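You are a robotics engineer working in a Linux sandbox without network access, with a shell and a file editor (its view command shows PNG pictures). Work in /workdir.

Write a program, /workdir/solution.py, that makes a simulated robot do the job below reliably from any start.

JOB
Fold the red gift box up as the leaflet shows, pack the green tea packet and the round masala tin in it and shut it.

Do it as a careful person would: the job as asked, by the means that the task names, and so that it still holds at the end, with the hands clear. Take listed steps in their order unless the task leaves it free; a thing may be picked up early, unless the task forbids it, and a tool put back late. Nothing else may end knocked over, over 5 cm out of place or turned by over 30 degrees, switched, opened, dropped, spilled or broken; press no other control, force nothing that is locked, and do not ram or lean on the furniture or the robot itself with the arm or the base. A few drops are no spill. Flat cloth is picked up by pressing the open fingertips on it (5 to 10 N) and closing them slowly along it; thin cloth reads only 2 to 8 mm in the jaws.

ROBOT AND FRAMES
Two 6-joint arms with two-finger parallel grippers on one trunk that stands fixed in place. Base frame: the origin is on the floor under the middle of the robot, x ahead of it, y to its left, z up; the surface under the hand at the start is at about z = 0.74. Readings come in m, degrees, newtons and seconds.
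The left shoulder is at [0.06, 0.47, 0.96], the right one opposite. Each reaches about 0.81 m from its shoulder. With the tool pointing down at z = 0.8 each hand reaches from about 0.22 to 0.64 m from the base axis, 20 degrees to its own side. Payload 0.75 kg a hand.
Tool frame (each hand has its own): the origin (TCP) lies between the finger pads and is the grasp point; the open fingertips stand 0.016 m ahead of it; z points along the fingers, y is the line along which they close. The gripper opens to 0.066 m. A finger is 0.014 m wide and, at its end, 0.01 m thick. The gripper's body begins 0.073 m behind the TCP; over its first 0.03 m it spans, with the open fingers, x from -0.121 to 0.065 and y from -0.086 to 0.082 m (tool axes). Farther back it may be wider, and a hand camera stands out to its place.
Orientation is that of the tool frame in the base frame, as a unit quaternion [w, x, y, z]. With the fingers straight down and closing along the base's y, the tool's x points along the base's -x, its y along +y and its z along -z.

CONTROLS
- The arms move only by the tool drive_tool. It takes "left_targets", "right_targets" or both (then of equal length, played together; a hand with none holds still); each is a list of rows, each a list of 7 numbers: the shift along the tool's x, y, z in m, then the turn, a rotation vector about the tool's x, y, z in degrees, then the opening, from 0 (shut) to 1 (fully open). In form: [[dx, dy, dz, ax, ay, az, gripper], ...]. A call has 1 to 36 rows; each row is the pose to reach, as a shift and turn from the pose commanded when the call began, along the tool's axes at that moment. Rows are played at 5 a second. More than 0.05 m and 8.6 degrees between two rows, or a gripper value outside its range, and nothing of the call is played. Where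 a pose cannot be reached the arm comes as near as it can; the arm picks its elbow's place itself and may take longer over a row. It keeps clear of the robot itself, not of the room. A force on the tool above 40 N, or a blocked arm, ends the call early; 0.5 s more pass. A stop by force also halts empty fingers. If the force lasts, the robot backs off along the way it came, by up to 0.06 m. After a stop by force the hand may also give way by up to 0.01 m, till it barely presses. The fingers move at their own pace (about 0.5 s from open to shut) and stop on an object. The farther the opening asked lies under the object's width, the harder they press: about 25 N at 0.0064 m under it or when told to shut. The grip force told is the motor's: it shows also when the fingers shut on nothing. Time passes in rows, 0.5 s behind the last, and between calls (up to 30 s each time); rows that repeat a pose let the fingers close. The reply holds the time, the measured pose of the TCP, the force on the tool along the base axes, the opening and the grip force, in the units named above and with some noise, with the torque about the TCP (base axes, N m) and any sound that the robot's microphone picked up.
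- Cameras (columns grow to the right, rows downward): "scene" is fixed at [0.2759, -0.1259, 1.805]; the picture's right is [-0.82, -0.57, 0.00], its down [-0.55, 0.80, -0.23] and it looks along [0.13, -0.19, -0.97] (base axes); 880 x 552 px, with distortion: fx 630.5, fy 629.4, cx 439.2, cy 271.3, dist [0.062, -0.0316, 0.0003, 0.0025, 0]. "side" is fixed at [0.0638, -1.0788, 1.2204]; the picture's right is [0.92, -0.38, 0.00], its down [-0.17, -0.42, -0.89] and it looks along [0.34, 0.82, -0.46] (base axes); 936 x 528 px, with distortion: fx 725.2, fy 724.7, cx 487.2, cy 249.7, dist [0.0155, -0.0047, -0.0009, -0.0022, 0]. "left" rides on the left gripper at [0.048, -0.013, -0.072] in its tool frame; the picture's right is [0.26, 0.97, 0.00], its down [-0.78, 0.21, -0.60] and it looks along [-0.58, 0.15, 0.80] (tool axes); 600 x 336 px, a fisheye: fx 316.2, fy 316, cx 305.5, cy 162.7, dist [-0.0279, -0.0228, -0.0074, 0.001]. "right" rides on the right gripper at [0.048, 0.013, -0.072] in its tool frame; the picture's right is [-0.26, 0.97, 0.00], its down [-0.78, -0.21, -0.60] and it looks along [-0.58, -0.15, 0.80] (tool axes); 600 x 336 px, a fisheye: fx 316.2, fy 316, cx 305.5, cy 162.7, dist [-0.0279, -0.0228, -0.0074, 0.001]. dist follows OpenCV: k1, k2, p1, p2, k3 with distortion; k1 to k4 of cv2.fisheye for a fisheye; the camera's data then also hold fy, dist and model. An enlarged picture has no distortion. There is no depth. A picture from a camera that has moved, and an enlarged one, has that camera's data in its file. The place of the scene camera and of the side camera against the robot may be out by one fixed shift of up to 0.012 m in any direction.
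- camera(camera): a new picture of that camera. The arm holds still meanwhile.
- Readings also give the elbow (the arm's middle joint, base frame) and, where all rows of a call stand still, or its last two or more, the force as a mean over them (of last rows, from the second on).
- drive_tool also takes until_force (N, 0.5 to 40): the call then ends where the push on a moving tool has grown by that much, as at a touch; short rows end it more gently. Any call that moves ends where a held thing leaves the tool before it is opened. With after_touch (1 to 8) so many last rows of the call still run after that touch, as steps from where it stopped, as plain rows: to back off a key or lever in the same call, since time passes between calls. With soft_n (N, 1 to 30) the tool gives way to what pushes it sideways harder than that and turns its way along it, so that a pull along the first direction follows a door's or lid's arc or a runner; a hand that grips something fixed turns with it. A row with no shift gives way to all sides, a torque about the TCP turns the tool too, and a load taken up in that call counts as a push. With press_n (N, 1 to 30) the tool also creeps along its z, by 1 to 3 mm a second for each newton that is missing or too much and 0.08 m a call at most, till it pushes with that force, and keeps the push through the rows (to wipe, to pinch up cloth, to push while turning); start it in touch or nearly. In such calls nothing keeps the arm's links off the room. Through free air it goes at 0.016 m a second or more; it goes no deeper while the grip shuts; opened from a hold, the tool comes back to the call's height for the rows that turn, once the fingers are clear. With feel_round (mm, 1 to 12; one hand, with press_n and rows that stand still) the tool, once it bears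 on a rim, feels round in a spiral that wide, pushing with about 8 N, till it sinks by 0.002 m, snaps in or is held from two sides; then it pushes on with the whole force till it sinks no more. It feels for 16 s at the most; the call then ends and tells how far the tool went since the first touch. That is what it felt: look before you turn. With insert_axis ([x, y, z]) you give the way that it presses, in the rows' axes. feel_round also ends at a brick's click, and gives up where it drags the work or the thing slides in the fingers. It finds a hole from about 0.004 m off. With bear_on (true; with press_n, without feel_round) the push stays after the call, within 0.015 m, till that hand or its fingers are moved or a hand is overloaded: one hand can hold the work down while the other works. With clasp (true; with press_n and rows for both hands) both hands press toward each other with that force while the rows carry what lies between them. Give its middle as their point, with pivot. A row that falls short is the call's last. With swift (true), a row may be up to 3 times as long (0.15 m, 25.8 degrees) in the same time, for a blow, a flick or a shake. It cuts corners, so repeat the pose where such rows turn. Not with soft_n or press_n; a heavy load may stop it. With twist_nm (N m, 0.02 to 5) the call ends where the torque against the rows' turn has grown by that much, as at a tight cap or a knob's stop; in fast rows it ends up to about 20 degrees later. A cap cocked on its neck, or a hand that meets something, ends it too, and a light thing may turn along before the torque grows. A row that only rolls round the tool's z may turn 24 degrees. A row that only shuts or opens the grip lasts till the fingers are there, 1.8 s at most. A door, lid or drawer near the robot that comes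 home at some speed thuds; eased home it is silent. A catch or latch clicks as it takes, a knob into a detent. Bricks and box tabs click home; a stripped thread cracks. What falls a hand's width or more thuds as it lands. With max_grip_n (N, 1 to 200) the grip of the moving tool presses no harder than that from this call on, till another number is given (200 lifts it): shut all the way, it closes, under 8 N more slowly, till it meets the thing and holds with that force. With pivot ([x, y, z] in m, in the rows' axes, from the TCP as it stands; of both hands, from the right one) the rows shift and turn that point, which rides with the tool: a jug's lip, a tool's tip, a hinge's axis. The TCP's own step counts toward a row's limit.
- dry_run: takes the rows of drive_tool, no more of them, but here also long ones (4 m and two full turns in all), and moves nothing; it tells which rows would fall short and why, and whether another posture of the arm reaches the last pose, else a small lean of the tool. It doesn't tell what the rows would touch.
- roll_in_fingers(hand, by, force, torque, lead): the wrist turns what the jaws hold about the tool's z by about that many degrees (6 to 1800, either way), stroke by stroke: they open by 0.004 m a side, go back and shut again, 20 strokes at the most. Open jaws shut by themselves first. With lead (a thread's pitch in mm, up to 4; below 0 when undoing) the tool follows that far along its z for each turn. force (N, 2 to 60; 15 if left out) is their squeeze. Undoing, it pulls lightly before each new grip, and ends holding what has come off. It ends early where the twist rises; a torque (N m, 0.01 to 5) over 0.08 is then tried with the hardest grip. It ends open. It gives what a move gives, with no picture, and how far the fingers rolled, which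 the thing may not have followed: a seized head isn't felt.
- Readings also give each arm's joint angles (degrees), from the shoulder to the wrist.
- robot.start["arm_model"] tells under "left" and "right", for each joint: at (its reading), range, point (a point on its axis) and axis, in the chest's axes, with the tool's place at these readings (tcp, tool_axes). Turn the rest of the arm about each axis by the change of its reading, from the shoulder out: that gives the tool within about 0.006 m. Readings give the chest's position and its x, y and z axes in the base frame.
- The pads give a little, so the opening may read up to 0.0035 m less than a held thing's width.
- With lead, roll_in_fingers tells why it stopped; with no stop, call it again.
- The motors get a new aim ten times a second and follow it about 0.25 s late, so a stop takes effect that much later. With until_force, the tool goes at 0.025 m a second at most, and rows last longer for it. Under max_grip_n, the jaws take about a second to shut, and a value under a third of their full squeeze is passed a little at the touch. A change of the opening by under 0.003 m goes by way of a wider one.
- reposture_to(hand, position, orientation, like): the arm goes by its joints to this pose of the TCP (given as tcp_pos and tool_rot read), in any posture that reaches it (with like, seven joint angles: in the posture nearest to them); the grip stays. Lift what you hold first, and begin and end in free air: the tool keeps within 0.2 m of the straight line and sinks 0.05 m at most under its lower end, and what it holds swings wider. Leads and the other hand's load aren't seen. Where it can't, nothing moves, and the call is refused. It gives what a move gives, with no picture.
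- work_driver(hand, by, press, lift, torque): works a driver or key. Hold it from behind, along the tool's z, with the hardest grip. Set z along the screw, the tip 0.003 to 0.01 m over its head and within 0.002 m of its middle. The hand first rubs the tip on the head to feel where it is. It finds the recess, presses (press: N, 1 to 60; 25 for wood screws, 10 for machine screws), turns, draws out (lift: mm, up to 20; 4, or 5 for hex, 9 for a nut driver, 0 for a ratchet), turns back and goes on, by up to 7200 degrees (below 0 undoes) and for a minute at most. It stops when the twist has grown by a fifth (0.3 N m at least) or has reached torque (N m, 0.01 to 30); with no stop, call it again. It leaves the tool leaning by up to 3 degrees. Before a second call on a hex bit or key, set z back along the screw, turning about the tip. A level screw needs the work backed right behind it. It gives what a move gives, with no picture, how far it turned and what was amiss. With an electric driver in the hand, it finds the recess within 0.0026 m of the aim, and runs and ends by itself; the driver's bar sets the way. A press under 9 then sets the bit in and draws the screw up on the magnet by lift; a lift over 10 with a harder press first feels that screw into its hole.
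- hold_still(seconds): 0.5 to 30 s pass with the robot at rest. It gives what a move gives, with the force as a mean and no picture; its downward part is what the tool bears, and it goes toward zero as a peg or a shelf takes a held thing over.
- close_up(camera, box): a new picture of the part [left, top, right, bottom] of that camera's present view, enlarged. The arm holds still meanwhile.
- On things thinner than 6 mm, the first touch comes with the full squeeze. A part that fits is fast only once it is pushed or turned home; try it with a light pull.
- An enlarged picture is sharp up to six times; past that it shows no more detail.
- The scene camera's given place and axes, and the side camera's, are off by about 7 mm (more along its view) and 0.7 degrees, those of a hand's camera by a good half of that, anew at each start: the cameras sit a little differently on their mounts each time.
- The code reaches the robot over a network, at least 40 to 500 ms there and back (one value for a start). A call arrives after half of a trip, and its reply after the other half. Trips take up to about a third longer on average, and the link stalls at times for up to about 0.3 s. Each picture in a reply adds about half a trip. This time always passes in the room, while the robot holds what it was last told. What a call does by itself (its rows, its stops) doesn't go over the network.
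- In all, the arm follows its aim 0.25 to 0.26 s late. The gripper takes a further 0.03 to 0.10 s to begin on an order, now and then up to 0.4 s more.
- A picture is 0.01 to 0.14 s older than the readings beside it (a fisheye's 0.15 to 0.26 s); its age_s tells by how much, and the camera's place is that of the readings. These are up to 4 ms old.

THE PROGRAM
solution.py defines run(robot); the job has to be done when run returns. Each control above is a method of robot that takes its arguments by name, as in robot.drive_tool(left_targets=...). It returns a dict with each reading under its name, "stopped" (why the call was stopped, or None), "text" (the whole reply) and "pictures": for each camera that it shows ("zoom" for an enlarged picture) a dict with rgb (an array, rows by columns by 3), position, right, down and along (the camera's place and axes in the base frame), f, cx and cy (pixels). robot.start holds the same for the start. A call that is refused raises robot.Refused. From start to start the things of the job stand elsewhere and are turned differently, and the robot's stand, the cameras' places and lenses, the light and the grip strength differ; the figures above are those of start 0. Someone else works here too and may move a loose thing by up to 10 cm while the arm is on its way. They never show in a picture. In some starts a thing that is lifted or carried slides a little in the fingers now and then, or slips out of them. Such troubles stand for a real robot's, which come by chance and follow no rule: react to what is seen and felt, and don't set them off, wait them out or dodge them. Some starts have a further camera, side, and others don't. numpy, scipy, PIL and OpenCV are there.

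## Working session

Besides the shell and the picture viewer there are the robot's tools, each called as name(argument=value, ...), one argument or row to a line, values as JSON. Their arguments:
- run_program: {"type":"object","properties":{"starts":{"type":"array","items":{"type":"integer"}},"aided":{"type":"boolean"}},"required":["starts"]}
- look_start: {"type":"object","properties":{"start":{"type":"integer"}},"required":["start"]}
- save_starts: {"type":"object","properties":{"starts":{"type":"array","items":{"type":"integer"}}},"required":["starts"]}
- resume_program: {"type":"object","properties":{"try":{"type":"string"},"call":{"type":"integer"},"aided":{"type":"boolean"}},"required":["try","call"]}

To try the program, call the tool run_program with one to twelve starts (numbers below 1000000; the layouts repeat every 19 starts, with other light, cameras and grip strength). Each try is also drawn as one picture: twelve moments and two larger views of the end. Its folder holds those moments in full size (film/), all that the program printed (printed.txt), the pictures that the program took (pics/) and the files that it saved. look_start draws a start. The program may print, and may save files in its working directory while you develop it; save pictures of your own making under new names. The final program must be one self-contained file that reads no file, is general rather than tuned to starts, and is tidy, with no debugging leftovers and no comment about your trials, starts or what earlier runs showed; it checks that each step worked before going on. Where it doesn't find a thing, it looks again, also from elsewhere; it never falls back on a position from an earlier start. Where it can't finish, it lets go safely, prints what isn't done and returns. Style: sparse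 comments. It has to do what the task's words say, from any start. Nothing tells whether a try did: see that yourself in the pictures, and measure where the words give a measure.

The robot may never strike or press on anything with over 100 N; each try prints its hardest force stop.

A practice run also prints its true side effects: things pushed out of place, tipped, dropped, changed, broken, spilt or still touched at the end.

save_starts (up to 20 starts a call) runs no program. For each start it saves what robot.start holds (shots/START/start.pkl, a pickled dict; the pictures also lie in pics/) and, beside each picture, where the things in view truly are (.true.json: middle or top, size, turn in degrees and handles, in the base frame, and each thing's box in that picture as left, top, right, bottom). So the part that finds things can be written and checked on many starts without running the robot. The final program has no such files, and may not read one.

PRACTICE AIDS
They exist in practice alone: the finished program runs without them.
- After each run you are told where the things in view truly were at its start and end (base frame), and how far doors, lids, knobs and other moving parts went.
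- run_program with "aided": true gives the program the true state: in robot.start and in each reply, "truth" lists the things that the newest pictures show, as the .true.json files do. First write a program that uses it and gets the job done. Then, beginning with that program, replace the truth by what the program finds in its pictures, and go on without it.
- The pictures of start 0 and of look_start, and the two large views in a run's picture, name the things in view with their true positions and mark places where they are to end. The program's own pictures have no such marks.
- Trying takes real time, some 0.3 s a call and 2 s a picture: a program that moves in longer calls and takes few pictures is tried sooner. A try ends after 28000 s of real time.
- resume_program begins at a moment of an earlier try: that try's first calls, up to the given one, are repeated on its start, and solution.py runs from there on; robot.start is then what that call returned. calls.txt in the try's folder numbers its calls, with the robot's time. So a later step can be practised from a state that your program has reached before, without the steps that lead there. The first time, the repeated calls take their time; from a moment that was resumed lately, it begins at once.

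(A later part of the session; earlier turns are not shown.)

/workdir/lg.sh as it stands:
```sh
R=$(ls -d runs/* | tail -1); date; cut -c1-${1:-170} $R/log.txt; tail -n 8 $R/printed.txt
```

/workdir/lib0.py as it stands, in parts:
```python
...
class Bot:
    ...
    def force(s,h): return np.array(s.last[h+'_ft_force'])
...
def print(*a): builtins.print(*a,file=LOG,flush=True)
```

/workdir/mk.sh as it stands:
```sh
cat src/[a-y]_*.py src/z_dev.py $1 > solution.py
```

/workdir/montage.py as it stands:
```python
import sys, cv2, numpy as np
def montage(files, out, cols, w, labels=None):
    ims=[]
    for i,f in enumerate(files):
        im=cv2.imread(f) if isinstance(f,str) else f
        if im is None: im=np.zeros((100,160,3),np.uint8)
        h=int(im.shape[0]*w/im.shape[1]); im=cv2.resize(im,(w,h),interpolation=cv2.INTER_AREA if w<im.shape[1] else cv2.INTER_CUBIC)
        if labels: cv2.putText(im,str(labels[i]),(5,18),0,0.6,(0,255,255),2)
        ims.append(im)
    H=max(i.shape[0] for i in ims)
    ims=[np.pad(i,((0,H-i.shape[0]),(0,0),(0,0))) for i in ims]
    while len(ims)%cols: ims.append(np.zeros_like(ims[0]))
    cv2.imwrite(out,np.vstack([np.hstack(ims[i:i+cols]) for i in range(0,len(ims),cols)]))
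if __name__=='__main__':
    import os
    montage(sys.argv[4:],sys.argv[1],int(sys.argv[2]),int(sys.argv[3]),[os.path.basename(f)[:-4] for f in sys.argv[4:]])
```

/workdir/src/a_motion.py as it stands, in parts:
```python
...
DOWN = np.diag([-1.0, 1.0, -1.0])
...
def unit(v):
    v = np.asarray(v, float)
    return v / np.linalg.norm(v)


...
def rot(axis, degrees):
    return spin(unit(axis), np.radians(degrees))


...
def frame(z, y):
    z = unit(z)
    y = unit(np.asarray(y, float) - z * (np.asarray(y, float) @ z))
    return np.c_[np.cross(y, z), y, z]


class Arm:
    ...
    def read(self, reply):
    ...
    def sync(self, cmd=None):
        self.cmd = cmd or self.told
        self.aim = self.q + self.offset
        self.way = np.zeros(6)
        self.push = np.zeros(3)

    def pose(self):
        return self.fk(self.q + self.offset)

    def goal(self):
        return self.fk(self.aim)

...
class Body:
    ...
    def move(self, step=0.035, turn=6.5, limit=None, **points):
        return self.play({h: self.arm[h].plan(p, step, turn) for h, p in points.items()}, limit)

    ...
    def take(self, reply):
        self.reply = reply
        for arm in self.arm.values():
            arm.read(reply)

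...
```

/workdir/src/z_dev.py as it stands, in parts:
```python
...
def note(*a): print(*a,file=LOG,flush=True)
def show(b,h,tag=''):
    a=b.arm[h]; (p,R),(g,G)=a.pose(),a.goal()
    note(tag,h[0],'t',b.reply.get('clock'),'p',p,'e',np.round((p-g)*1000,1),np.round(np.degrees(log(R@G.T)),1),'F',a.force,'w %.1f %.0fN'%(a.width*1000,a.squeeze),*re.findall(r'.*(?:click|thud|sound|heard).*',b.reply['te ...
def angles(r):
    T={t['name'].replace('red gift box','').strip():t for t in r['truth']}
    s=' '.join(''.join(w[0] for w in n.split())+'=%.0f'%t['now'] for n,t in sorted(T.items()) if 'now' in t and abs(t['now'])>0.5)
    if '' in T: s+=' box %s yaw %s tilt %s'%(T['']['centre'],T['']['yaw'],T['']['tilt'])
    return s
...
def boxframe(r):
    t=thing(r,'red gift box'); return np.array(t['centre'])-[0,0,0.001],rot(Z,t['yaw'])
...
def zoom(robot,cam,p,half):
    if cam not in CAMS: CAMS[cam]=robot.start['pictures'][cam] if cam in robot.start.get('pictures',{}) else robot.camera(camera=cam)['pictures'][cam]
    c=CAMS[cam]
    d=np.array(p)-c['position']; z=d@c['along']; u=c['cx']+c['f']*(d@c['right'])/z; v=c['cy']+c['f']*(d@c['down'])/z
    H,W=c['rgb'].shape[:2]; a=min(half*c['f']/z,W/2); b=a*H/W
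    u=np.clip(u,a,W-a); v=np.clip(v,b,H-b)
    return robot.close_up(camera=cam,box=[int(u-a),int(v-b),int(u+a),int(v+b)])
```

```bash
cd /workdir
cat an2.py; python3 an2.py 2>&1 | tail -40; tail -3 runs/016_start16/calls.txt; cat e3.py | head -40
```

```text
import pickle
from lib0 import *; from vis import *; from kin import *
from scipy.optimize import least_squares
out=pickle.load(open('fits.pkl','rb'))
def grav(ch,q):
    p,R,P,A=ch.fk(q)
    ms=[(1,0.8,(P[1]+P[2])/2),(2,0.32,(P[2]+P[3])/2),(3,0.41,P[4]*.6+P[3]*.4),(4,0.12,(P[4]+P[5])/2),(5,0.75,p-R@[0.01,0,0.11])]
    return np.array([sum(A[j]@np.cross(x-P[j],[0,0,-9.81*m]) for k,m,x in ms if k>=j) for j in range(6)])
for run,D0 in out.items():
  st=pickle.load(open('shots/%s/start.pkl'%run.split('start')[1],'rb'))
  for h in ('right','left'):
    ch=Chain(st,h); D=[d for d in D0 if d['h']==h and d['fit'][2]['n']>100 and 'touch' not in d['tag']]
    for d in D:
        d['q']=np.radians(d['rd'][h+'_joint angles'])[JOINTS]; d['tau']=grav(ch,d['q'])
        d['tp']=np.array(d['rd'][h+'_tcp_pos']); d['TR']=quat(d['rd'][h+'_tool_rot'])
    print(run,h,'fk err',max(np.linalg.norm(ch.fk(d['q'])[0]-d['tp']) for d in D))
    def res(x,mode,show=False):
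        r=[]
        for d in D:
            dq=x[:6]+(x[12:18]*d['tau']+x[18:24]*np.tanh(d['tau']/0.03) if mode else 0)
            p,R,_,_=ch.fk(d['q']+dq); p1,R1,_,_=ch.fk(d['q']); p=p-p1+d['tp']; R=R@R1.T@d['TR']
            c0,C0=cam_pose(d['pic']); cl=d['TR'].T@(c0-d['tp'])+x[6:9]; Cl=Rot.from_rotvec(x[9:12]).as_matrix()@d['TR'].T@C0
            c=p+R@cl; C=R@Cl; pf,Rf,i=d['fit']
            dR=Rf@C.T; tip=p+R@[0,0,.016]
            r.append(np.r_[(pf+dR@(tip-c)-tip-np.r_[x[24:26],0])*1000,np.degrees(rv(dR))*4])
        if show: return np.array(r)
        return np.r_[np.ravel(r),x[:6]/0.05,x[6:9]/0.003,x[9:12]/0.007,x[12:18]/0.02,x[18:24]/0.02,x[24:26]/0.0007]
    for mode in (0,1):
        s=least_squares(res,np.zeros(26),args=(mode,)); x=s.x; r=res(x,mode,True)
        print(' rms mm',np.round(r[:,:3].std(0),1),'deg',np.round(r[:,3:].std(0)/4,2),'off',np.round(np.degrees(x[:6]),1),'mount',np.round(x[6:9]*1000,1),np.round(np.degrees(x[9:12]),1))
        if mode: print('   flex deg/Nm',np.round(np.degrees(x[12:18]),2),'lash',np.round(np.degrees(x[18:24]),2))
44 70.5 s drive_tool
45 70.7 s close_up
46 81.5 s hold_still
def run(robot):
    b=Bot(robot); c,B=boxframe(robot.start)
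    W=lambda x,y,z: c+B@np.array([x,y,z])/1000
    def look(tag):
        r=b.zoom('side',W(60,-70,30),0.1); print(tag,angles(r))
    RL=rot(X,-35)@DOWN; RR=rot(Y,-2)@DOWN
    b.go(left=[(tcp_for(W(-60,10,60),RL),RL,0)],right=[(tcp_for(W(45,-135,60),RR),RR,0)])
    b.go(left=[(tcp_for(W(-60,10,5),RL),RL,0)],right=[(tcp_for(W(45,-128,-5),RR),None,0)],v=0.01); b.show('left'); b.show('right')
    b.go(right=[(b.cmd['right'][0]+0.008*X,None,None)],v=0.003); b.show('right')
    b.go(right=[(b.cmd['right'][0]+0.008*X,None,None)],v=0.003); b.show('right'); b.show('left')
    look('pushed')
    for d in ([2,0,20],[4,0,10],[10,0,5]):
        b.go(right=[(b.cmd['right'][0]+np.array(d)/1000,None,None)],v=0.003); b.show('right'); b.show('left')
        look(str(d))
    for y,z in ((-85,25),(-62,25),(-40,30),(-20,25)):
        b.go(right=[(tcp_for(W(45,y,z),RR),None,None)],v=0.008); b.show('right'); look('push %d'%y)
        b.go(right=[(tcp_for(W(45,y-30,z-10),RR),None,None)],v=0.008); look('  back')
    b.go(right=[(tcp_for(W(45,-130,20),RR),None,None)],v=0.01); look('  free')
    robot.hold_still(seconds=5); look('5s')
```

```bash
cd /workdir && ls runs/016_start16/pics | grep png; python3 montage.py v/m.png 2 700 $(ls runs/016_start16/pics/*zoom.png | tail -5 | head -4)
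```

```text
035_zoom.png
039_side.png
040_zoom.png
045_zoom.png
047_zoom.png
053_zoom.png
057_zoom.png
```

View /workdir/v/m.png

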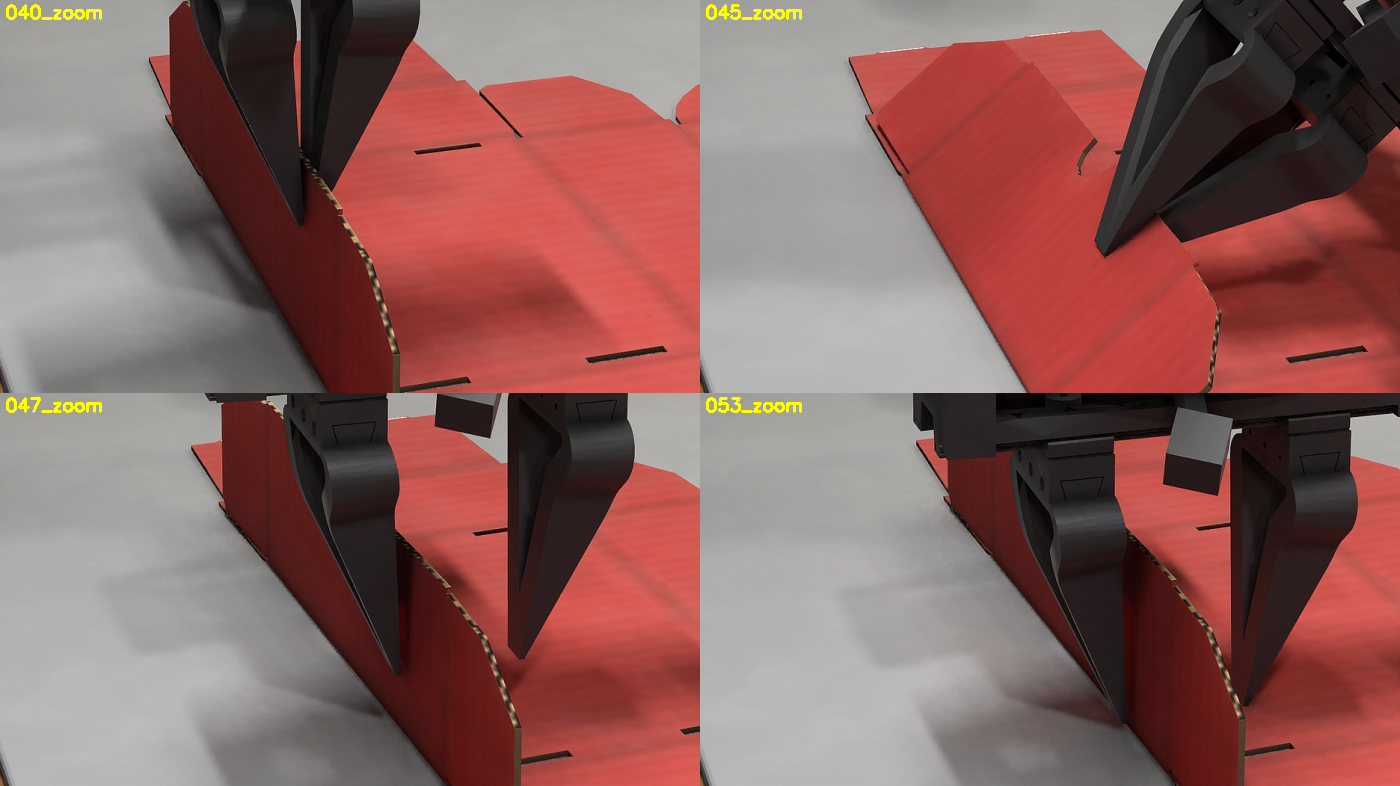

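```bash
cd /workdir && cat an1.py; python3 an1.py runs/006_start16 runs/006_start2 2>&1 | tail -3; python3 an2.py
```

```text
import pickle,sys
from lib0 import *; from vis import *; from montage import montage
dbg=[]; out={}
for run in sys.argv[1:]:
    D=pickle.load(open(run+'/cal.pkl','rb')); out[run]=[]
    for d in D:
        try: c,B=boxframe(d)
        except: continue
        P,N=outline(); P=P@B.T+c+[0,0,.002]; N=N@B.T
        p,R,i=fit_flat(d['pic'],P,N,dbg=dbg); p0,R0=cam_pose(d['pic'])
        h=d['h']; tp=np.array(d['rd'][h+'_tcp_pos']); TR=quat(d['rd'][h+'_tool_rot'])
        dR=R@R0.T; tip=tp+TR@[0,0,.016]; tt=p+dR@(tip-p0)
        print(h[0],d['tag'].ljust(28),i['n'],'%.2f'%i['rms'],'dtip',np.round((tt-tip)*1000,1),'drot',np.round(np.degrees(rv(dR)),1),'tool',np.round(np.degrees(TR.T@rv(dR)),1),'tipz %.1f'%((tt[2]-.748)*1000))
        d.update(fit=(p,R,i)); d['pic'].pop('rgb'); out[run].append(d)
montage(dbg[:28:3],'v/a.png',3,620)
pickle.dump(out,open('fits.pkl','wb'))
```

```bash
cd /workdir && grep -n "def boxframe" -A3 lib0.py; python3 -c "
import pickle
D=pickle.load(open('runs/006_start16/cal.pkl','rb')); print(len(D),D[0].keys()); print([(d['h'],d['tag']) for d in D])
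print([t['name'] for t in D[0]['truth']])
"; python3 an1.py runs/006_start16 2>&1 | tail -5; ls -la fits.pkl
```

```text
77:def boxframe(r):
78-    t=thing(r,'red gift box'); return np.array(t['centre'])-[0,0,0.001],rot(Z,t['yaw'])
79-def tcp_for(tip,R,off=0): return np.array(tip)-R@np.array([0,off,0.016])
80-import builtins
28 dict_keys(['h', 'tag', 'pic', 'rd', 'cmd', 'truth'])
[('right', '(100, -60, 110, 0, 0, 0)'), ('right', '(-50, -60, 110, 0, 0, 0)'), ('right', '(0, 60, 110, 0, 0, 0)'), ('right', '(0, -60, 110, 0, 30, 0)'), ('right', '(0, -60, 110, 0, -30, 0)'), ('right', '(0, -90, 110, 0, 0, -30)'), ('right', '(0, -20, 110, 0, 0, 30)'), ('right', '(100, 0, 110, 90, 0, 0)'), ('right', '(-60, 0, 110, -90, 0, 0)'), ('right', '(130, 0, 110, 90, 35, 0)'), ('right', '(100, -60, 110, 0, 0, 0)'), ('right', 'touch(0, 0)'), ('right', 'touch(30, 0)'), ('right', 'touch(0, -30)'), ('left', '(100, -60, 110, 0, 0, 0)'), ('left', '(-50, -60, 110, 0, 0, 0)'), ('left', '(0, 60, 110, 0, 0, 0)'), ('left', '(0, -60, 110, 0, 30, 0)'), ('left', '(0, -60, 110, 0, -30, 0)'), ('left', '(0, -90, 110, 0, 0, -30)'), ('left', '(0, -20, 110, 0, 0, 30)'), ('left', '(100, 0, 110, 90, 0, 0)'), ('left', '(-60, 0, 110, -90, 0, 0)'), ('left', '(130, 0, 110, 90, 35, 0)'), ('left', '(100, -60, 110, 0, 0, 0)'), ('left', 'touch(0, 0)'), ('left', 'touch(30, 0)'), ('left', 'touch(0, -30)')]
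['red gift box', 'green tea packet', 'red gift box inside', 'round masala tin', 'red gift box right front ear', 'red gift box right outer wall', 'red gift box right wall top', 'red gift box front wall', 'red gift box right inner wall', 'red gift box right back ear', 'grey work board', 'red gift box back wall', 'red gift box left front ear', 'red gift box left outer wall', 'red gift box right lid wing', 'red gift box left wall top']
-rw-r--r-- 1 agent agent 277322 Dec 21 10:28 fits.pkl
```

```bash
cd /workdir && python3 an2.py; tail -n 7 log.txt | cut -c1-220; grep touch log.txt | tail -6; python3 - <<'EOF'
import pickle,numpy as np
s=pickle.load(open('/workdir/shots/16/start.pkl','rb'))
print(s['arm_model']['right']['range'], s['arm_model']['left']['range'])
print({k:v for k,v in s['pictures']['right'].items() if k!='rgb'})
EOF
```

```text
 rms mm [0.6 1.3 0.9] deg [0.15 0.13 0.15] off [-0.1 -0.4  0.2  1.2 -0.7 -2.3] mount [-1.8  4.  -2.3] [-0.2  0.1 -0.1]
 rms mm [0.6 1.2 0.9] deg [0.15 0.15 0.15] off [-0.1 -0.5 -0.2  1.2 -0.7 -2.3] mount [-1.9  4.1 -2.3] [-0.2  0.1 -0.1]
   flex deg/Nm [ 0.    0.02  0.17  0.13 -0.36 -0.  ] lash [-0.   -0.09 -0.04  0.04  0.08 -0.12]
runs/006_start16 left fk err 0.0007244743024412912
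 rms mm [1.  1.1 2.1] deg [0.51 0.35 0.15] off [ 0.1  1.2 -1.2 -1.9  1.6 -2. ] mount [  0.6  -3.7 -12.2] [-0.2 -0.5  0.1]
 rms mm [1.1 1.2 1.7] deg [0.36 0.29 0.16] off [ 0.1 -0.5  1.5 -2.   1.8 -1.9] mount [  0.3  -3.2 -12.3] [-0.1 -0.5  0.1]
   flex deg/Nm [-0.    0.21 -0.75 -0.34 -0.37  0.03] lash [ 0.   -0.08  0.24  0.1  -0.22  0.06]
r touch(0, 0)                  112 0.23 dtip [0.5 7.6 4.2] drot [ 1.2 -0.   1.4] tool [-1.2 -0.  -1.4] tipz 3.7
r touch(30, 0)                 134 0.14 dtip [3.3 1.5 5.2] drot [ 0.5 -1.5  0.9] tool [-0.5 -0.8 -1.5] tipz 8.9
r touch(0, -30)                126 0.22 dtip [-3.4  6.3  3.4] drot [-0.1  0.6  1.3] tool [-0.6  0.6 -1.2] tipz 7.4
l touch(0, 0)                  10 0.00 dtip [ 5.4  5.6 -7.7] drot [ 1.  -1.7 -3.5] tool [-0.7 -1.9  3.5] tipz 5.2
l touch(30, 0)                 176 0.47 dtip [1.7 8.1 5.7] drot [ 2.6 -1.7 -2.6] tool [-0.8 -1.7  3.6] tipz 36.0
l touch(0, -30)                115 0.19 dtip [7.1 6.4 6.3] drot [ 2.1 -1.8 -2.1] tool [ 0.7 -2.8  2. ] tipz 86.6
[[-175.0, 175.0], [-104.0, 70.0], [0.0, 0.0], [2.0, 178.0], [-175.0, 175.0], [-105.0, 126.0], [-175.0, 175.0]] [[-175.0, 175.0], [-104.0, 70.0], [0.0, 0.0], [2.0, 178.0], [-175.0, 175.0], [-105.0, 126.0], [-175.0, 175.0]]
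{'position': array([ 0.2799, -0.1203,  1.0732]), 'right': array([ 0.2542,  0.9669, -0.0207]), 'down': array([ 0.7847, -0.1938,  0.5887]), 'along': array([ 0.5653, -0.166 , -0.808 ]), 'f': 316.2, 'cx': 305.5, 'cy': 162.7, 'fy': 316.0, 'dist': array([-0.0279, -0.0228, -0.0074,  0.001 ]), 'model': 'fisheye', 'age_s': 0.19}
```

View /workdir/shots/16/pics/000_side.png

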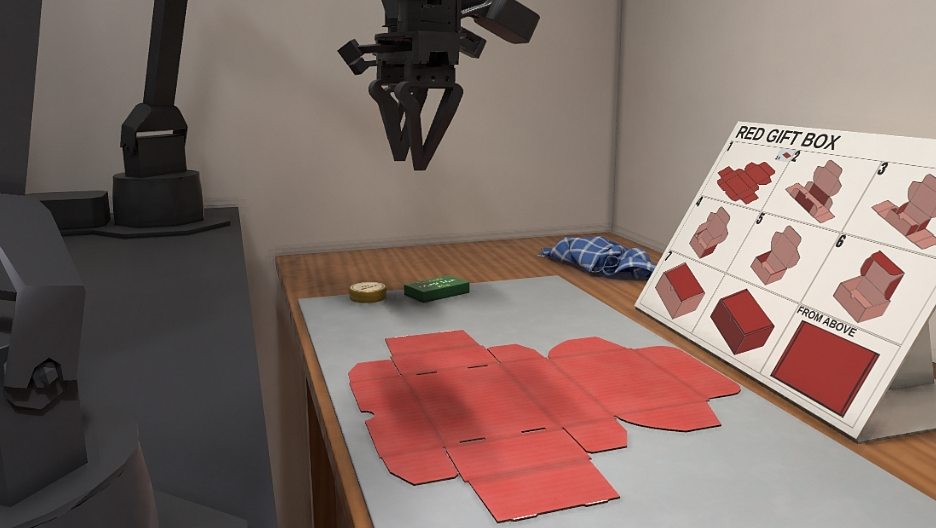

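```bash
cd /workdir && cat >> src/z_dev.py <<'EOF'
class Dev:
    def __init__(s,robot):
        s.robot=robot; s.b=Body(robot); s.r=s.b.arm['right']; s.l=s.b.arm['left']
        s.r.offset=np.radians([-0.1,-0.4,0.2,1.2,-0.7,-2.3]); s.l.offset=np.radians([0.1,1.2,-1.2,-1.9,1.6,-2.0]); s.r.sync(); s.l.sync()
        s.T={}; s.upd(robot.start)
    def upd(s,r=None):
        r=r or s.b.reply
        for t in r['truth']: s.T[t['name'].replace('red gift box','').strip()]=t
        if any(t['name']=='red gift box' for t in r['truth']): s.c,s.B=boxframe(r)
    def ang(s,n): return s.T[n]['now']
    def W(s,x,y,z): return s.c+s.B@np.array([x,y,z])/1000
    def look(s,tag,at=(0,0,40),half=0.2,cam='side'):
        r=zoom(s.robot,cam,s.W(*at),half); s.b.take(r); s.upd(r); note(tag,angles(r))
    def sh(s,tag,h='right'):
        a=s.b.arm[h]; note(tag,'t',s.b.reply['clock'],'e',np.round((a.pose()[0]-a.goal()[0])*1000,1),'F',a.force,'w %.1f %.0fN'%(a.width*1000,a.squeeze),angles(s.b.reply),*re.findall(r'.*(?:click|thud|sound|heard).*',s.b.reply['text']))
    def pin(s,p,way,g=0.0,tilt=40,N=14,h='left'):
        way=unit(way); z=way*np.sin(np.radians(tilt))-Z*np.cos(np.radians(tilt)); R=frame(z,np.cross(Z,way)); a=s.b.arm[h]
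        p=p+Z*0.007*np.sin(np.radians(tilt))
        s.b.move(**{h:[(p+0.1*Z-0.03*way,R,g,0*Z),(p+0.025*Z,R)]}); f0=a.force[2]
        for k in range(12):
            s.b.move(**{h:[(p+(0.012-0.004*k)*Z,R)]},step=0.005)
            e=(a.pose()[0]-a.goal()[0])[2]
            if a.force[2]>N: break
        s.sh('pin k=%d'%k,h)
    def unpin(s,h='left',back=0.1):
        p,R=s.b.arm[h].goal(); s.b.move(**{h:[(p+0.03*Z,R,None,0*Z)]},step=0.015); s.b.move(**{h:[(p+0.08*Z-back*R[:,2],R)]})
EOF
cat > e10.py <<'EOF'
def run(robot):
    d=Dev(robot); b=d.b; a=d.r
    p,R=a.goal()
    b.move(right=[(p+.05*Z,rot(Z,30)@DOWN),(p+.05*Z,rot(Z,-90)@DOWN)])
    d.pin(d.W(-55,28,2),d.B[:,0]+0.3*X); d.look('pinned')
    o=d.W(55,-56+2,1); u=-d.B[:,1]; ax=np.cross(u,Z); sg=np.sign((rot(Z,-90)@DOWN)[:,1]@u)
    def tool(x,z,lam,g,N=0):
        return (o+(u*x+Z*z)/1000,rot(ax,lam)@frame(-Z,u*sg),g/1000,-N*Z)
    def push(r,phi,lam,w,g=None,N=2):
        f,l=np.radians([phi,lam])
        return tool(r*np.cos(f)+np.sin(f)-w/2*np.cos(l),r*np.sin(f)-np.cos(f)-w/2*np.sin(l),lam,w if g is None else g,N)
    b.move(right=[tool(10,90,0,50),tool(10,42,0,50)],step=0.02)
    b.move(right=[push(42,f,0,40,N=0) for f in range(80,141,10)]); d.sh(140)
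    for f in (155,168,176,182):
        b.move(right=[push(42,f-5,0,40,N=0),push(42,f,0,40,N=0 if f<180 else 4)]); d.sh(f)
    d.look('flat',(0,-20,20),.15)
    b.move(right=[push(42,f,0,40,N=0) for f in range(170,60,-10)]); d.sh('rest')
    def pull(r,phi,w):
        f=np.radians(phi)
        return tool(r*np.cos(f)-np.sin(f)+w/2,r*np.sin(f)+np.cos(f),0,w)
    for e in (45,5):
        b.move(right=[pull(42,f,40) for f in range(95,e-1,-10)]); d.sh('back %d'%e)
        b.move(right=[pull(42,f,40) for f in range(e,96,10)]); d.sh('rest')
    b.move(right=[tool(10,90,0,50)]); d.look('end')
EOF
sh mk.sh e10.py
```

```text
(no output)
```

resume_program(
  try="016_start16",
  call=46,
  aided=true,
)

```text
start 16: the program crashed; ended at 102 s after 14 calls; force stops 0; side effects: tea mailer is still touched; picture: runs/017_start16/film.png
truly, at the start (base frame, m): red gift box middle [0.384, -0.132, 0.747], turned -90.0 degrees; green tea packet middle [0.448, 0.246, 0.754], turned 20.0 degrees; red gift box inside top [0.388, -0.132, 0.748], turned -90.0 degrees; round masala tin middle [0.346, 0.259, 0.754], turned 31.0 degrees; red gift box front wall middle [0.299, -0.132, 0.747], turned to 0.0 degrees (shut 90.0, open 0.0); red gift box right front ear middle [0.301, -0.24, 0.747], turned to -0.0 degrees (shut 90.0, open 0.0); red gift box left front ear middle [0.301, -0.024, 0.747], turned to -0.0 degrees (shut 90.0, open 0.0); red gift box left inner wall middle [0.384, 0.045, 0.747], turned to -0.0 degrees (shut 90.0, open 0.0); red gift box right outer wall middle [0.384, -0.247, 0.747], turned to 0.0 degrees (shut 90.0, open 0.0); red gift box left outer wall middle [0.384, -0.017, 0.747], turned to 0.0 degrees (shut 90.0, open 0.0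); grey work board middle [0.457, -0.132, 0.743], turned -90.0 degrees; red gift box back wall middle [0.469, -0.132, 0.747], turned to -0.0 degrees (shut 90.0, open 0.0); red gift box left wall top middle [0.384, 0.014, 0.747], turned to -0.0 degrees (shut 90.0, open 0.0); red gift box right wall top middle [0.384, -0.278, 0.747], turned to -0.0 degrees (shut 90.0, open 0.0); red gift box right back ear middle [0.467, -0.24, 0.747], turned to 0.0 degrees (shut 90.0, open 0.0); red gift box left back ear middle [0.467, -0.024, 0.747], turned to 0.0 degrees (shut 90.0, open 0.0)
truly, at the end (base frame, m): red gift box middle [0.428, -0.137, 0.747], turned -89.0 degrees; green tea packet middle [0.448, 0.246, 0.754], turned 19.0 degrees; red gift box inside top [0.432, -0.137, 0.748], turned -89.0 degrees; round masala tin middle [0.346, 0.259, 0.754], turned 31.0 degrees; red gift box left outer wall middle [0.427, -0.022, 0.747], turned to 0.0 degrees (shut 90.0, open 0.0); grey work board middle [0.457, -0.132, 0.743], turned -90.0 degrees; red gift box left back ear middle [0.51, -0.027, 0.748], turned to 0.2 degrees (shut 90.0, open 0.0); red gift box left wall top middle [0.426, 0.009, 0.747], turned to 0.0 degrees (shut 90.0, open 0.0); red gift box back wall middle [0.514, -0.135, 0.748], turned to 1.8 degrees (shut 90.0, open 0.0); red gift box left front ear middle [0.362, -0.03, 0.773], turned to -1.2 degrees (shut 90.0, open 0.0); red gift box front wall middle [0.364, -0.138, 0.774], turned to 73.3 degrees (shut 90.0, open 0.0); red gift box left inner wall middle [0.426, 0.04, 0.747], turned to 0.0 degrees (shut 90.0, open 0.0); red gift box left lid wing middle [0.597, -0.035, 0.752], turned to 0.0 degrees (shut 90.0, open 0.0); red gift box lid middle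 [0.597, -0.134, 0.752], turned to 1.8 degrees (shut 90.0, open 0.0); red gift box right front ear middle [0.366, -0.246, 0.773], turned to -1.2 degrees (shut 90.0, open 0.0); red gift box right outer wall middle [0.43, -0.252, 0.747], turned to 0.1 degrees (shut 90.0, open 0.0)
truly, parts that move: red gift box front wall turns from 90 (shut) to 0 (open) degrees: 0 at the start, 0 to 141.3 on the way, 73.3 at the end; red gift box right front ear turns from 90 (shut) to 0 (open) degrees: -0 at the start, -2.3 to 0.1 on the way, -1.2 at the end; red gift box left front ear turns from 90 (shut) to 0 (open) degrees: -0 at the start, -2.3 to -0 on the way, -1.2 at the end; red gift box left inner wall turns from 90 (shut) to 0 (open) degrees: -0 at the start, -0 to -0 on the way, 0 at the end; red gift box right outer wall turns from 90 (shut) to 0 (open) degrees: 0 at the start, 0 to 0.1 on the way, 0.1 at the end; red gift box left outer wall turns from 90 (shut) to 0 (open) degrees: 0 at the start, 0 to 0.2 on the way, 0 at the end; red gift box back wall turns from 90 (shut) to 0 (open) degrees: -0 at the start, -0 to 1.8 on the way, 1.8 at the end; red gift box left wall top turns from 90 (shut) to 0 (open) degrees: -0 at the start, -0 to -0 on the way, 0 at the end
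Traceback (most recent call last):
  File "solution.py", line 268, in run
    d.pin(d.W(-55,28,2),d.B[:,0]+0.3*X); d.look('pinned')
                                         ~~~~~~^^^^^^^^^^
  File "solution.py", line 250, in look
    r=zoom(s.robot,cam,s.W(*at),half); s.b.take(r); s.upd(r); note(tag,angles(r))
                                       ~~~~~~~~^^^
  File "solution.py", line 195, in take
    arm.read(reply)
    ~~~~~~~~^^^^^^^
  File "solution.py", line 103, in read
    w, x, y, z = reply[h + "_tool_rot"]
                 ~~~~~^^^^^^^^^^^^^^^^^
KeyError: 'left_tool_rot'
```

```bash
cd /workdir && sh lg.sh 400
```

```text
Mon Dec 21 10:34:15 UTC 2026
pin k=8 t 101.0 e [ 4.7 -8.7 17.3] F [-7.   8.5 14.6] w 0.1 26N bw=2 fw=73 lfe=-1 l=2 rfe=-1 box [0.428, -0.137, 0.747] yaw -89.0 tilt 0
                                       ~~~~~~~~^^^
  File "solution.py", line 195, in take
    arm.read(reply)
    ~~~~~~~~^^^^^^^
  File "solution.py", line 103, in read
    w, x, y, z = reply[h + "_tool_rot"]
                 ~~~~~^^^^^^^^^^^^^^^^^
KeyError: 'left_tool_rot'
```

```bash
cd /workdir && sed -i 's/half); s.b.take(r); s.upd(r)/half); s.upd(r)/' src/z_dev.py && sh mk.sh e10.py
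```

```text
(no output)
```

resume_program(
  try="016_start16",
  call=46,
  aided=true,
)

```text
start 16: the program ran to its end; ended at 124 s after 28 calls; force stops 0; side effects: tea mailer is still touched; tea mailer left front ear is still touched; picture: runs/018_start16/film.png
truly, at the start (base frame, m): red gift box middle [0.384, -0.132, 0.747], turned -90.0 degrees; green tea packet middle [0.448, 0.246, 0.754], turned 20.0 degrees; red gift box inside top [0.388, -0.132, 0.748], turned -90.0 degrees; round masala tin middle [0.346, 0.259, 0.754], turned 31.0 degrees; red gift box front wall middle [0.299, -0.132, 0.747], turned to 0.0 degrees (shut 90.0, open 0.0); red gift box right front ear middle [0.301, -0.24, 0.747], turned to -0.0 degrees (shut 90.0, open 0.0); red gift box left front ear middle [0.301, -0.024, 0.747], turned to -0.0 degrees (shut 90.0, open 0.0); red gift box left inner wall middle [0.384, 0.045, 0.747], turned to -0.0 degrees (shut 90.0, open 0.0); red gift box right outer wall middle [0.384, -0.247, 0.747], turned to 0.0 degrees (shut 90.0, open 0.0); red gift box left outer wall middle [0.384, -0.017, 0.747], turned to 0.0 degrees (shut 90.0, open 0.0); grey work board middle [0.457, -0.132, 0.743], turned -90.0 degrees; red gift box back wall middle [0.469, -0.132, 0.747], turned to -0.0 degrees (shut 90.0, open 0.0); red gift box left wall top middle [0.384, 0.014, 0.747], turned to -0.0 degrees (shut 90.0, open 0.0); red gift box right wall top middle [0.384, -0.278, 0.747], turned to -0.0 degrees (shut 90.0, open 0.0); red gift box right back ear middle [0.467, -0.24, 0.747], turned to 0.0 degrees (shut 90.0, open 0.0); red gift box left back ear middle [0.467, -0.024, 0.747], turned to 0.0 degrees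 (shut 90.0, open 0.0)
truly, at the end (base frame, m): red gift box middle [0.439, -0.132, 0.747], turned -82.0 degrees; green tea packet middle [0.448, 0.246, 0.754], turned 19.0 degrees; red gift box inside top [0.443, -0.131, 0.748], turned -82.0 degrees; round masala tin middle [0.346, 0.259, 0.754], turned 31.0 degrees; red gift box left outer wall middle [0.423, -0.018, 0.747], turned to 0.1 degrees (shut 90.0, open 0.0); grey work board middle [0.457, -0.132, 0.743], turned -90.0 degrees; red gift box left back ear middle [0.506, -0.013, 0.749], turned to 0.2 degrees (shut 90.0, open 0.0); red gift box left front ear middle [0.385, -0.042, 0.778], turned to -57.4 degrees (shut 90.0, open 0.0); red gift box front wall middle [0.409, -0.136, 0.76], turned to 153.8 degrees (shut 90.0, open 0.0); red gift box back wall middle [0.523, -0.12, 0.75], turned to 5.0 degrees (shut 90.0, open 0.0); red gift box left wall top middle [0.419, 0.013, 0.747], turned to 0.0 degrees (shut 90.0, open 0.0); red gift box right front ear middle [0.414, -0.235, 0.776], turned to -51.8 degrees (shut 90.0, open 0.0); red gift box left inner wall middle [0.414, 0.043, 0.747], turned to 0.0 degrees (shut 90.0, open 0.0); red gift box left lid wing middle [0.593, -0.01, 0.761], turned to 0.0 degrees (shut 90.0, open 0.0); red gift box lid middle [0.606, -0.108, 0.761], turned to 4.4 degrees (shut 90.0, open 0.0); red gift box right outer wall middle [0.455, -0.246, 0.747], turned to 0.0 degrees (shut 90.0, open 0.0)
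truly, parts that move: red gift box front wall turns from 90 (shut) to 0 (open) degrees: 0 at the start, 0 to 156.1 on the way, 153.8 at the end; red gift box right front ear turns from 90 (shut) to 0 (open) degrees: -0 at the start, -52.3 to -0 on the way, -51.8 at the end; red gift box left front ear turns from 90 (shut) to 0 (open) degrees: -0 at the start, -57.5 to -0 on the way, -57.4 at the end; red gift box left inner wall turns from 90 (shut) to 0 (open) degrees: -0 at the start, -0 to -0 on the way, 0 at the end; red gift box right outer wall turns from 90 (shut) to 0 (open) degrees: 0 at the start, 0 to 0.1 on the way, 0 at the end; red gift box left outer wall turns from 90 (shut) to 0 (open) degrees: 0 at the start, 0 to 0.2 on the way, 0.1 at the end; red gift box back wall turns from 90 (shut) to 0 (open) degrees: -0 at the start, -0 to 5 on the way, 5 at the end; red gift box left wall top turns from 90 (shut) to 0 (open) degrees: -0 at the start, -0 to -0 on the way, 0 at the end
```

```bash
cd /workdir && sh lg.sh 400
```

```text
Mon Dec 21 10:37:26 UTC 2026
pin k=8 t 101.0 e [ 5.9 -7.9 17.1] F [-7.   8.3 14.4] w 0.1 26N bw=2 fw=73 lfe=-1 l=2 rfe=-1 box [0.428, -0.136, 0.747] yaw -89.0 tilt 0
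pinned bw=2 fw=73 lfe=-1 l=2 rfe=-1 box [0.428, -0.136, 0.747] yaw -89.0 tilt 0
140 t 105.6 e [-3.5  6.5  4.5] F [-5.9 -2.7  3.2] w 40.0 1N bw=5 fw=113 lfe=-3 rfe=-1 box [0.439, -0.131, 0.747] yaw -82.0 tilt 0
155 t 106.8 e [-2.3  7.1  5. ] F [-6.5 -3.8  3.9] w 40.0 1N bw=5 fw=133 lfe=-3 rfe=-1 box [0.439, -0.131, 0.747] yaw -82.0 tilt 0
168 t 107.9 e [-1.6  7.7  9.7] F [-8.2 -5.4  9.4] w 40.6 2N bw=5 fw=143 lfe=-9 rfe=-8 box [0.439, -0.131, 0.747] yaw -82.0 tilt 0
176 t 109.0 e [-0.9  7.6 13.3] F [-10.   -6.5  13.9] w 40.6 2N bw=5 fw=148 lfe=-22 rfe=-21 box [0.439, -0.131, 0.747] yaw -82.0 tilt 0
182 t 110.1 e [ 0.9  7.9 14.9] F [-7.8 -5.5 19.6] w 40.6 1N bw=5 fw=154 lfe=-39 rfe=-39 box [0.439, -0.131, 0.747] yaw -82.0 tilt 0
flat bw=5 fw=156 lfe=-46 rfe=-46 box [0.439, -0.131, 0.747] yaw -82.0 tilt 0
rest t 113.3 e [-1.3  2.9  2.2] F [ 5.6  4.7 -2.7] w 40.0 0N bw=5 fw=154 lfe=-58 rfe=-52 box [0.439, -0.132, 0.747] yaw -82.0 tilt 0
back 45 t 115.2 e [0.9 2.9 3.9] F [1.3 0.8 2.2] w 40.0 0N bw=5 fw=154 lfe=-58 l=4 rfe=-52 box [0.439, -0.132, 0.747] yaw -82.0 tilt 0
rest t 117.2 e [-1.3  3.4  4.3] F [-5.7 -4.6  0.7] w 40.0 0N bw=5 fw=154 lfe=-58 rfe=-52 box [0.439, -0.132, 0.747] yaw -82.0 tilt 0
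back 5 t 119.9 e [0.6 3.3 4.8] F [1.3 0.9 3. ] w 40.0 0N bw=5 fw=154 lfe=-58 l=4 rfe=-52 box [0.439, -0.132, 0.747] yaw -82.0 tilt 0
rest t 122.7 e [-1.3  3.5  5. ] F [-5.2 -3.8  1.5] w 40.0 0N bw=5 fw=154 lfe=-57 rfe=-52 box [0.439, -0.132, 0.747] yaw -82.0 tilt 0
end bw=5 fw=154 lfe=-57 l=4 rfe=-52 box [0.439, -0.132, 0.747] yaw -82.0 tilt 0
```

```bash
cd /workdir
python3 montage.py v/m.png 2 700 $(ls runs/018_start16/pics/*zoom.png | tail -3) runs/018_start16/film/$(ls runs/018_start16/film | head -12 | tail -1); ls runs/018_start16/film
```

```text
00_70s.png
01_81s.png
02_87s.png
03_87s.png
04_92s.png
05_98s.png
06_104s.png
07_110s.png
08_117s.png
09_117s.png
10_124s.png
11_124s.png
```

View /workdir/v/m.png

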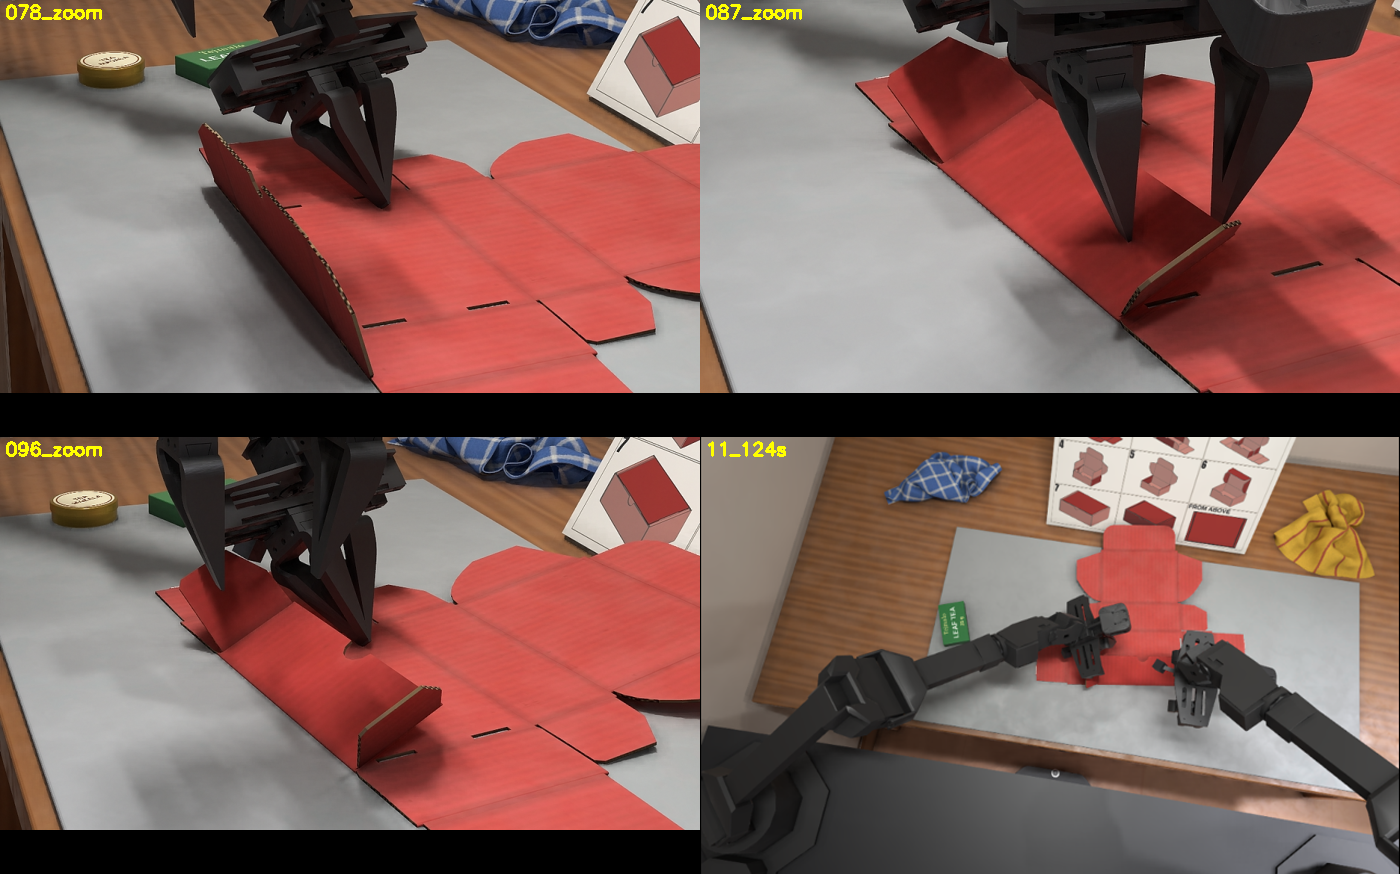

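```bash
cd /workdir && cat > e11.py <<'EOF'
def run(robot):
    d=Dev(robot); b=d.b; a=d.r
    def setup():
        d.upd(); o=d.W(40,-56+2.5,1); u=-d.B[:,1]; ax=np.cross(u,Z); sg=np.sign((rot(Z,90)@DOWN)[:,1]@u)
        def tool(x,z,lam,g,N=0):
            return (o+(u*x+Z*z)/1000,rot(ax,lam)@frame(-Z,u*sg),g/1000,-N*Z)
        def push(r,phi,lam,w,g=None,N=2):
            f,l=np.radians([phi,lam])
            return tool(r*np.cos(f)+np.sin(f)-w/2*np.cos(l),r*np.sin(f)-np.cos(f)-w/2*np.sin(l),lam,w if g is None else g,N)
        return tool,push
    tool,push=setup()
    b.move(right=[tool(-40,110,30,60),tool(15,80,0,66),tool(28,60,0,66),tool(28,25,0,66),tool(24,22,0,36)],step=0.02,limit=200)
    for hold in (0,20):
        b.move(right=[tool(20-20*t,22+16*np.sin(t*np.pi/2),0,36*(1-t),2) for t in np.linspace(0,1,8)[1:]]+[tool(0,38,0,0,3)]*2)
        b.move(right=[push(38,g,g-90,2,0,3) for g in range(95,121,5)]); d.sh('120')
        if hold: b.take(robot.hold_still(seconds=hold)); d.sh('held')
        b.move(right=[push(38,g,g-90,2,0,3) for g in range(115,89,-5)]+[tool(20*t,38-14*t,0,45*t) for t in (.25,.5,.75,1,1)]); d.sh('free')
    b.take(robot.hold_still(seconds=10)); d.sh('later')
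    d.look('wide',(0,60,30),.3)
    def pull(r,phi,w):
        f=np.radians(phi)
        return tool(r*np.cos(f)-np.sin(f)+w/2,r*np.sin(f)+np.cos(f),0,w)
    b.move(right=[pull(45,70,45)])
    for f in (55,45,35,25,15):
        b.move(right=[pull(45,f+5,45),pull(45,f,45)]); d.sh(f)
    d.look('wide',(0,60,30),.3)
    b.move(right=[pull(45,f,45) for f in range(20,80,10)]); d.sh('rest')
EOF
sh mk.sh e11.py
```

```text
(no output)
```

resume_program(
  try="015_start16",
  call=27,
  aided=true,
)

```text
start 16: the program ran to its end; ended at 107 s after 19 calls; force stops 0; side effects: tea mailer front is still touched; picture: runs/019_start16/film.png
truly, at the start (base frame, m): red gift box middle [0.384, -0.132, 0.747], turned -90.0 degrees; green tea packet middle [0.448, 0.246, 0.754], turned 20.0 degrees; red gift box inside top [0.388, -0.132, 0.748], turned -90.0 degrees; round masala tin middle [0.346, 0.259, 0.754], turned 31.0 degrees; red gift box front wall middle [0.299, -0.132, 0.747], turned to 0.0 degrees (shut 90.0, open 0.0); red gift box right front ear middle [0.301, -0.24, 0.747], turned to -0.0 degrees (shut 90.0, open 0.0); red gift box left front ear middle [0.301, -0.024, 0.747], turned to -0.0 degrees (shut 90.0, open 0.0); red gift box left inner wall middle [0.384, 0.045, 0.747], turned to -0.0 degrees (shut 90.0, open 0.0); red gift box right outer wall middle [0.384, -0.247, 0.747], turned to 0.0 degrees (shut 90.0, open 0.0); red gift box left outer wall middle [0.384, -0.017, 0.747], turned to 0.0 degrees (shut 90.0, open 0.0); grey work board middle [0.457, -0.132, 0.743], turned -90.0 degrees; red gift box back wall middle [0.469, -0.132, 0.747], turned to -0.0 degrees (shut 90.0, open 0.0); red gift box left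 wall top middle [0.384, 0.014, 0.747], turned to -0.0 degrees (shut 90.0, open 0.0); red gift box right wall top middle [0.384, -0.278, 0.747], turned to -0.0 degrees (shut 90.0, open 0.0); red gift box right back ear middle [0.467, -0.24, 0.747], turned to 0.0 degrees (shut 90.0, open 0.0); red gift box left back ear middle [0.467, -0.024, 0.747], turned to 0.0 degrees (shut 90.0, open 0.0)
truly, at the end (base frame, m): red gift box middle [0.36, -0.135, 0.747], turned -94.0 degrees; green tea packet middle [0.448, 0.246, 0.754], turned 19.0 degrees; red gift box inside top [0.364, -0.135, 0.748], turned -94.0 degrees; round masala tin middle [0.346, 0.259, 0.754], turned 31.0 degrees; red gift box front wall middle [0.292, -0.129, 0.773], turned to 63.5 degrees (shut 90.0, open 0.0); red gift box right front ear middle [0.284, -0.237, 0.772], turned to 0.1 degrees (shut 90.0, open 0.0); red gift box right outer wall middle [0.352, -0.249, 0.747], turned to 0.0 degrees (shut 90.0, open 0.0); red gift box right wall top middle [0.35, -0.28, 0.747], turned to 0.0 degrees (shut 90.0, open 0.0); red gift box left front ear middle [0.3, -0.022, 0.772], turned to -0.0 degrees (shut 90.0, open 0.0); red gift box right inner wall middle [0.347, -0.311, 0.747], turned to 0.0 degrees (shut 90.0, open 0.0); red gift box back wall middle [0.445, -0.141, 0.747], turned to -0.2 degrees (shut 90.0, open 0.0); red gift box right back ear middle [0.436, -0.248, 0.747], turned to 0.1 degrees (shut 90.0, open 0.0); grey work board middle [0.457, -0.132, 0.743], turned -90.0 degrees; red gift box left outer wall middle [0.369, -0.02, 0.747], turned to 0.1 degrees (shut 90.0, open 0.0); red gift box left wall top middle [0.371, 0.011, 0.747], turned to -0.0 degrees (shut 90.0, open 0.0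); red gift box left back ear middle [0.451, -0.033, 0.747], turned to 0.3 degrees (shut 90.0, open 0.0)
truly, parts that move: red gift box front wall turns from 90 (shut) to 0 (open) degrees: 0 at the start, 0 to 120.7 on the way, 63.5 at the end; red gift box right front ear turns from 90 (shut) to 0 (open) degrees: -0 at the start, -0 to 0.1 on the way, 0.1 at the end; red gift box left front ear turns from 90 (shut) to 0 (open) degrees: -0 at the start, -0 to -0 on the way, -0 at the end; red gift box left inner wall turns from 90 (shut) to 0 (open) degrees: -0 at the start, -0 to -0 on the way, -0 at the end; red gift box right outer wall turns from 90 (shut) to 0 (open) degrees: 0 at the start, 0 to 0.2 on the way, 0 at the end; red gift box left outer wall turns from 90 (shut) to 0 (open) degrees: 0 at the start, 0 to 0.3 on the way, 0.1 at the end; red gift box back wall turns from 90 (shut) to 0 (open) degrees: -0 at the start, -0.3 to 0.5 on the way, -0.2 at the end; red gift box left wall top turns from 90 (shut) to 0 (open) degrees: -0 at the start, -0 to -0 on the way, -0 at the end
```

```bash
cd /workdir && sh lg.sh 400
```

```text
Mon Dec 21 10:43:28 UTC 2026
120 t 55.7 e [3.2 0.7 1.7] F [-5.  -3.5  8. ] w 1.5 33N fw=120 box [0.389, -0.132, 0.747] yaw -91.0 tilt 0
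free t 58.6 e [ 2.7 -2.  -2.1] F [1.8 1.9 1.6] w 45.1 0N fw=58 box [0.403, -0.133, 0.747] yaw -89.0 tilt 0
120 t 63.1 e [ 2.1 -1.7 -2.8] F [-7.2 -3.3  2.9] w 1.8 9N fw=120 box [0.391, -0.134, 0.747] yaw -90.0 tilt 0
held t 83.8 e [ 3.6 -1.2 -3.2] F [-3.7 -2.3  2.7] w 1.8 9N fw=121 box [0.392, -0.134, 0.747] yaw -90.0 tilt 0
free t 86.8 e [ 4.  -2.3 -1.4] F [0.8 0.3 1.9] w 44.8 0N fw=71 box [0.393, -0.136, 0.747] yaw -91.0 tilt 0
later t 97.4 e [ 2.8 -3.5 -2.4] F [0.9 0.1 0.8] w 44.8 0N fw=71 box [0.393, -0.136, 0.747] yaw -91.0 tilt 0
wide fw=71 box [0.393, -0.136, 0.747] yaw -91.0 tilt 0
55 t 100.1 e [ 3.8 -2.2 -1.6] F [ 4.8  3.6 -0.9] w 44.7 0N fw=57 box [0.388, -0.135, 0.747] yaw -92.0 tilt 0
45 t 101.2 e [ 4.4 -1.8 -0.4] F [1.9 1.2 2.7] w 44.7 0N fw=52 box [0.384, -0.135, 0.747] yaw -92.0 tilt 0
35 t 102.3 e [ 4.7 -1.7 -0.6] F [2.6 1.2 3.5] w 44.7 0N fw=50 box [0.376, -0.135, 0.747] yaw -93.0 tilt 0
25 t 103.4 e [ 4.2 -1.8 -0.4] F [1.4 0.1 2.6] w 44.7 0N fw=49 box [0.367, -0.135, 0.747] yaw -94.0 tilt 0
15 t 104.5 e [ 4.3 -2.3  0.2] F [1.2 0.9 2.5] w 44.7 0N fw=51 box [0.358, -0.134, 0.747] yaw -94.0 tilt 0
wide fw=52 box [0.358, -0.134, 0.747] yaw -95.0 tilt 0
rest t 106.8 e [ 2.9 -2.8 -1. ] F [-3.5 -4.1  1.4] w 45.1 0N fw=63 box [0.36, -0.134, 0.747] yaw -94.0 tilt 0
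```

```bash
cd /workdir
tail -1 runs/019_start16/calls.txt
python3 - <<'EOF'
s=open('/workdir/e11.py').read()
i=s.index("    b.move(right=[tool(-40,110")
s=s[:i]+'''    for ang,hold in ((120,0),(120,0),(120,5),(120,30),(120,60),(136,30)):
        tool,push=setup()
        b.move(right=[tool(12-12*t,30+8*np.sin(t*np.pi/2),0,36*(1-t),2) for t in np.linspace(0,1,6)]+[tool(0,38,0,0,3)]*2,limit=15)
        b.move(right=[push(38,g,g-90,2,0,3) for g in np.linspace(95,ang,8)]); d.sh('bent')
        for k in range(0,hold,30): b.take(robot.hold_still(seconds=min(hold,30)))
        b.move(right=[push(38,g,g-90,2,0,3) for g in np.linspace(ang-5,90,8)]+[tool(12*t,38-8*t,0,45*t) for t in (.25,.5,.75,1,1)]); d.sh('free %d %d'%(ang,hold))
'''
open('/workdir/e12.py','w').write(s)
EOF
sh mk.sh e12.py
```

```text
46 106.8 s drive_tool
```

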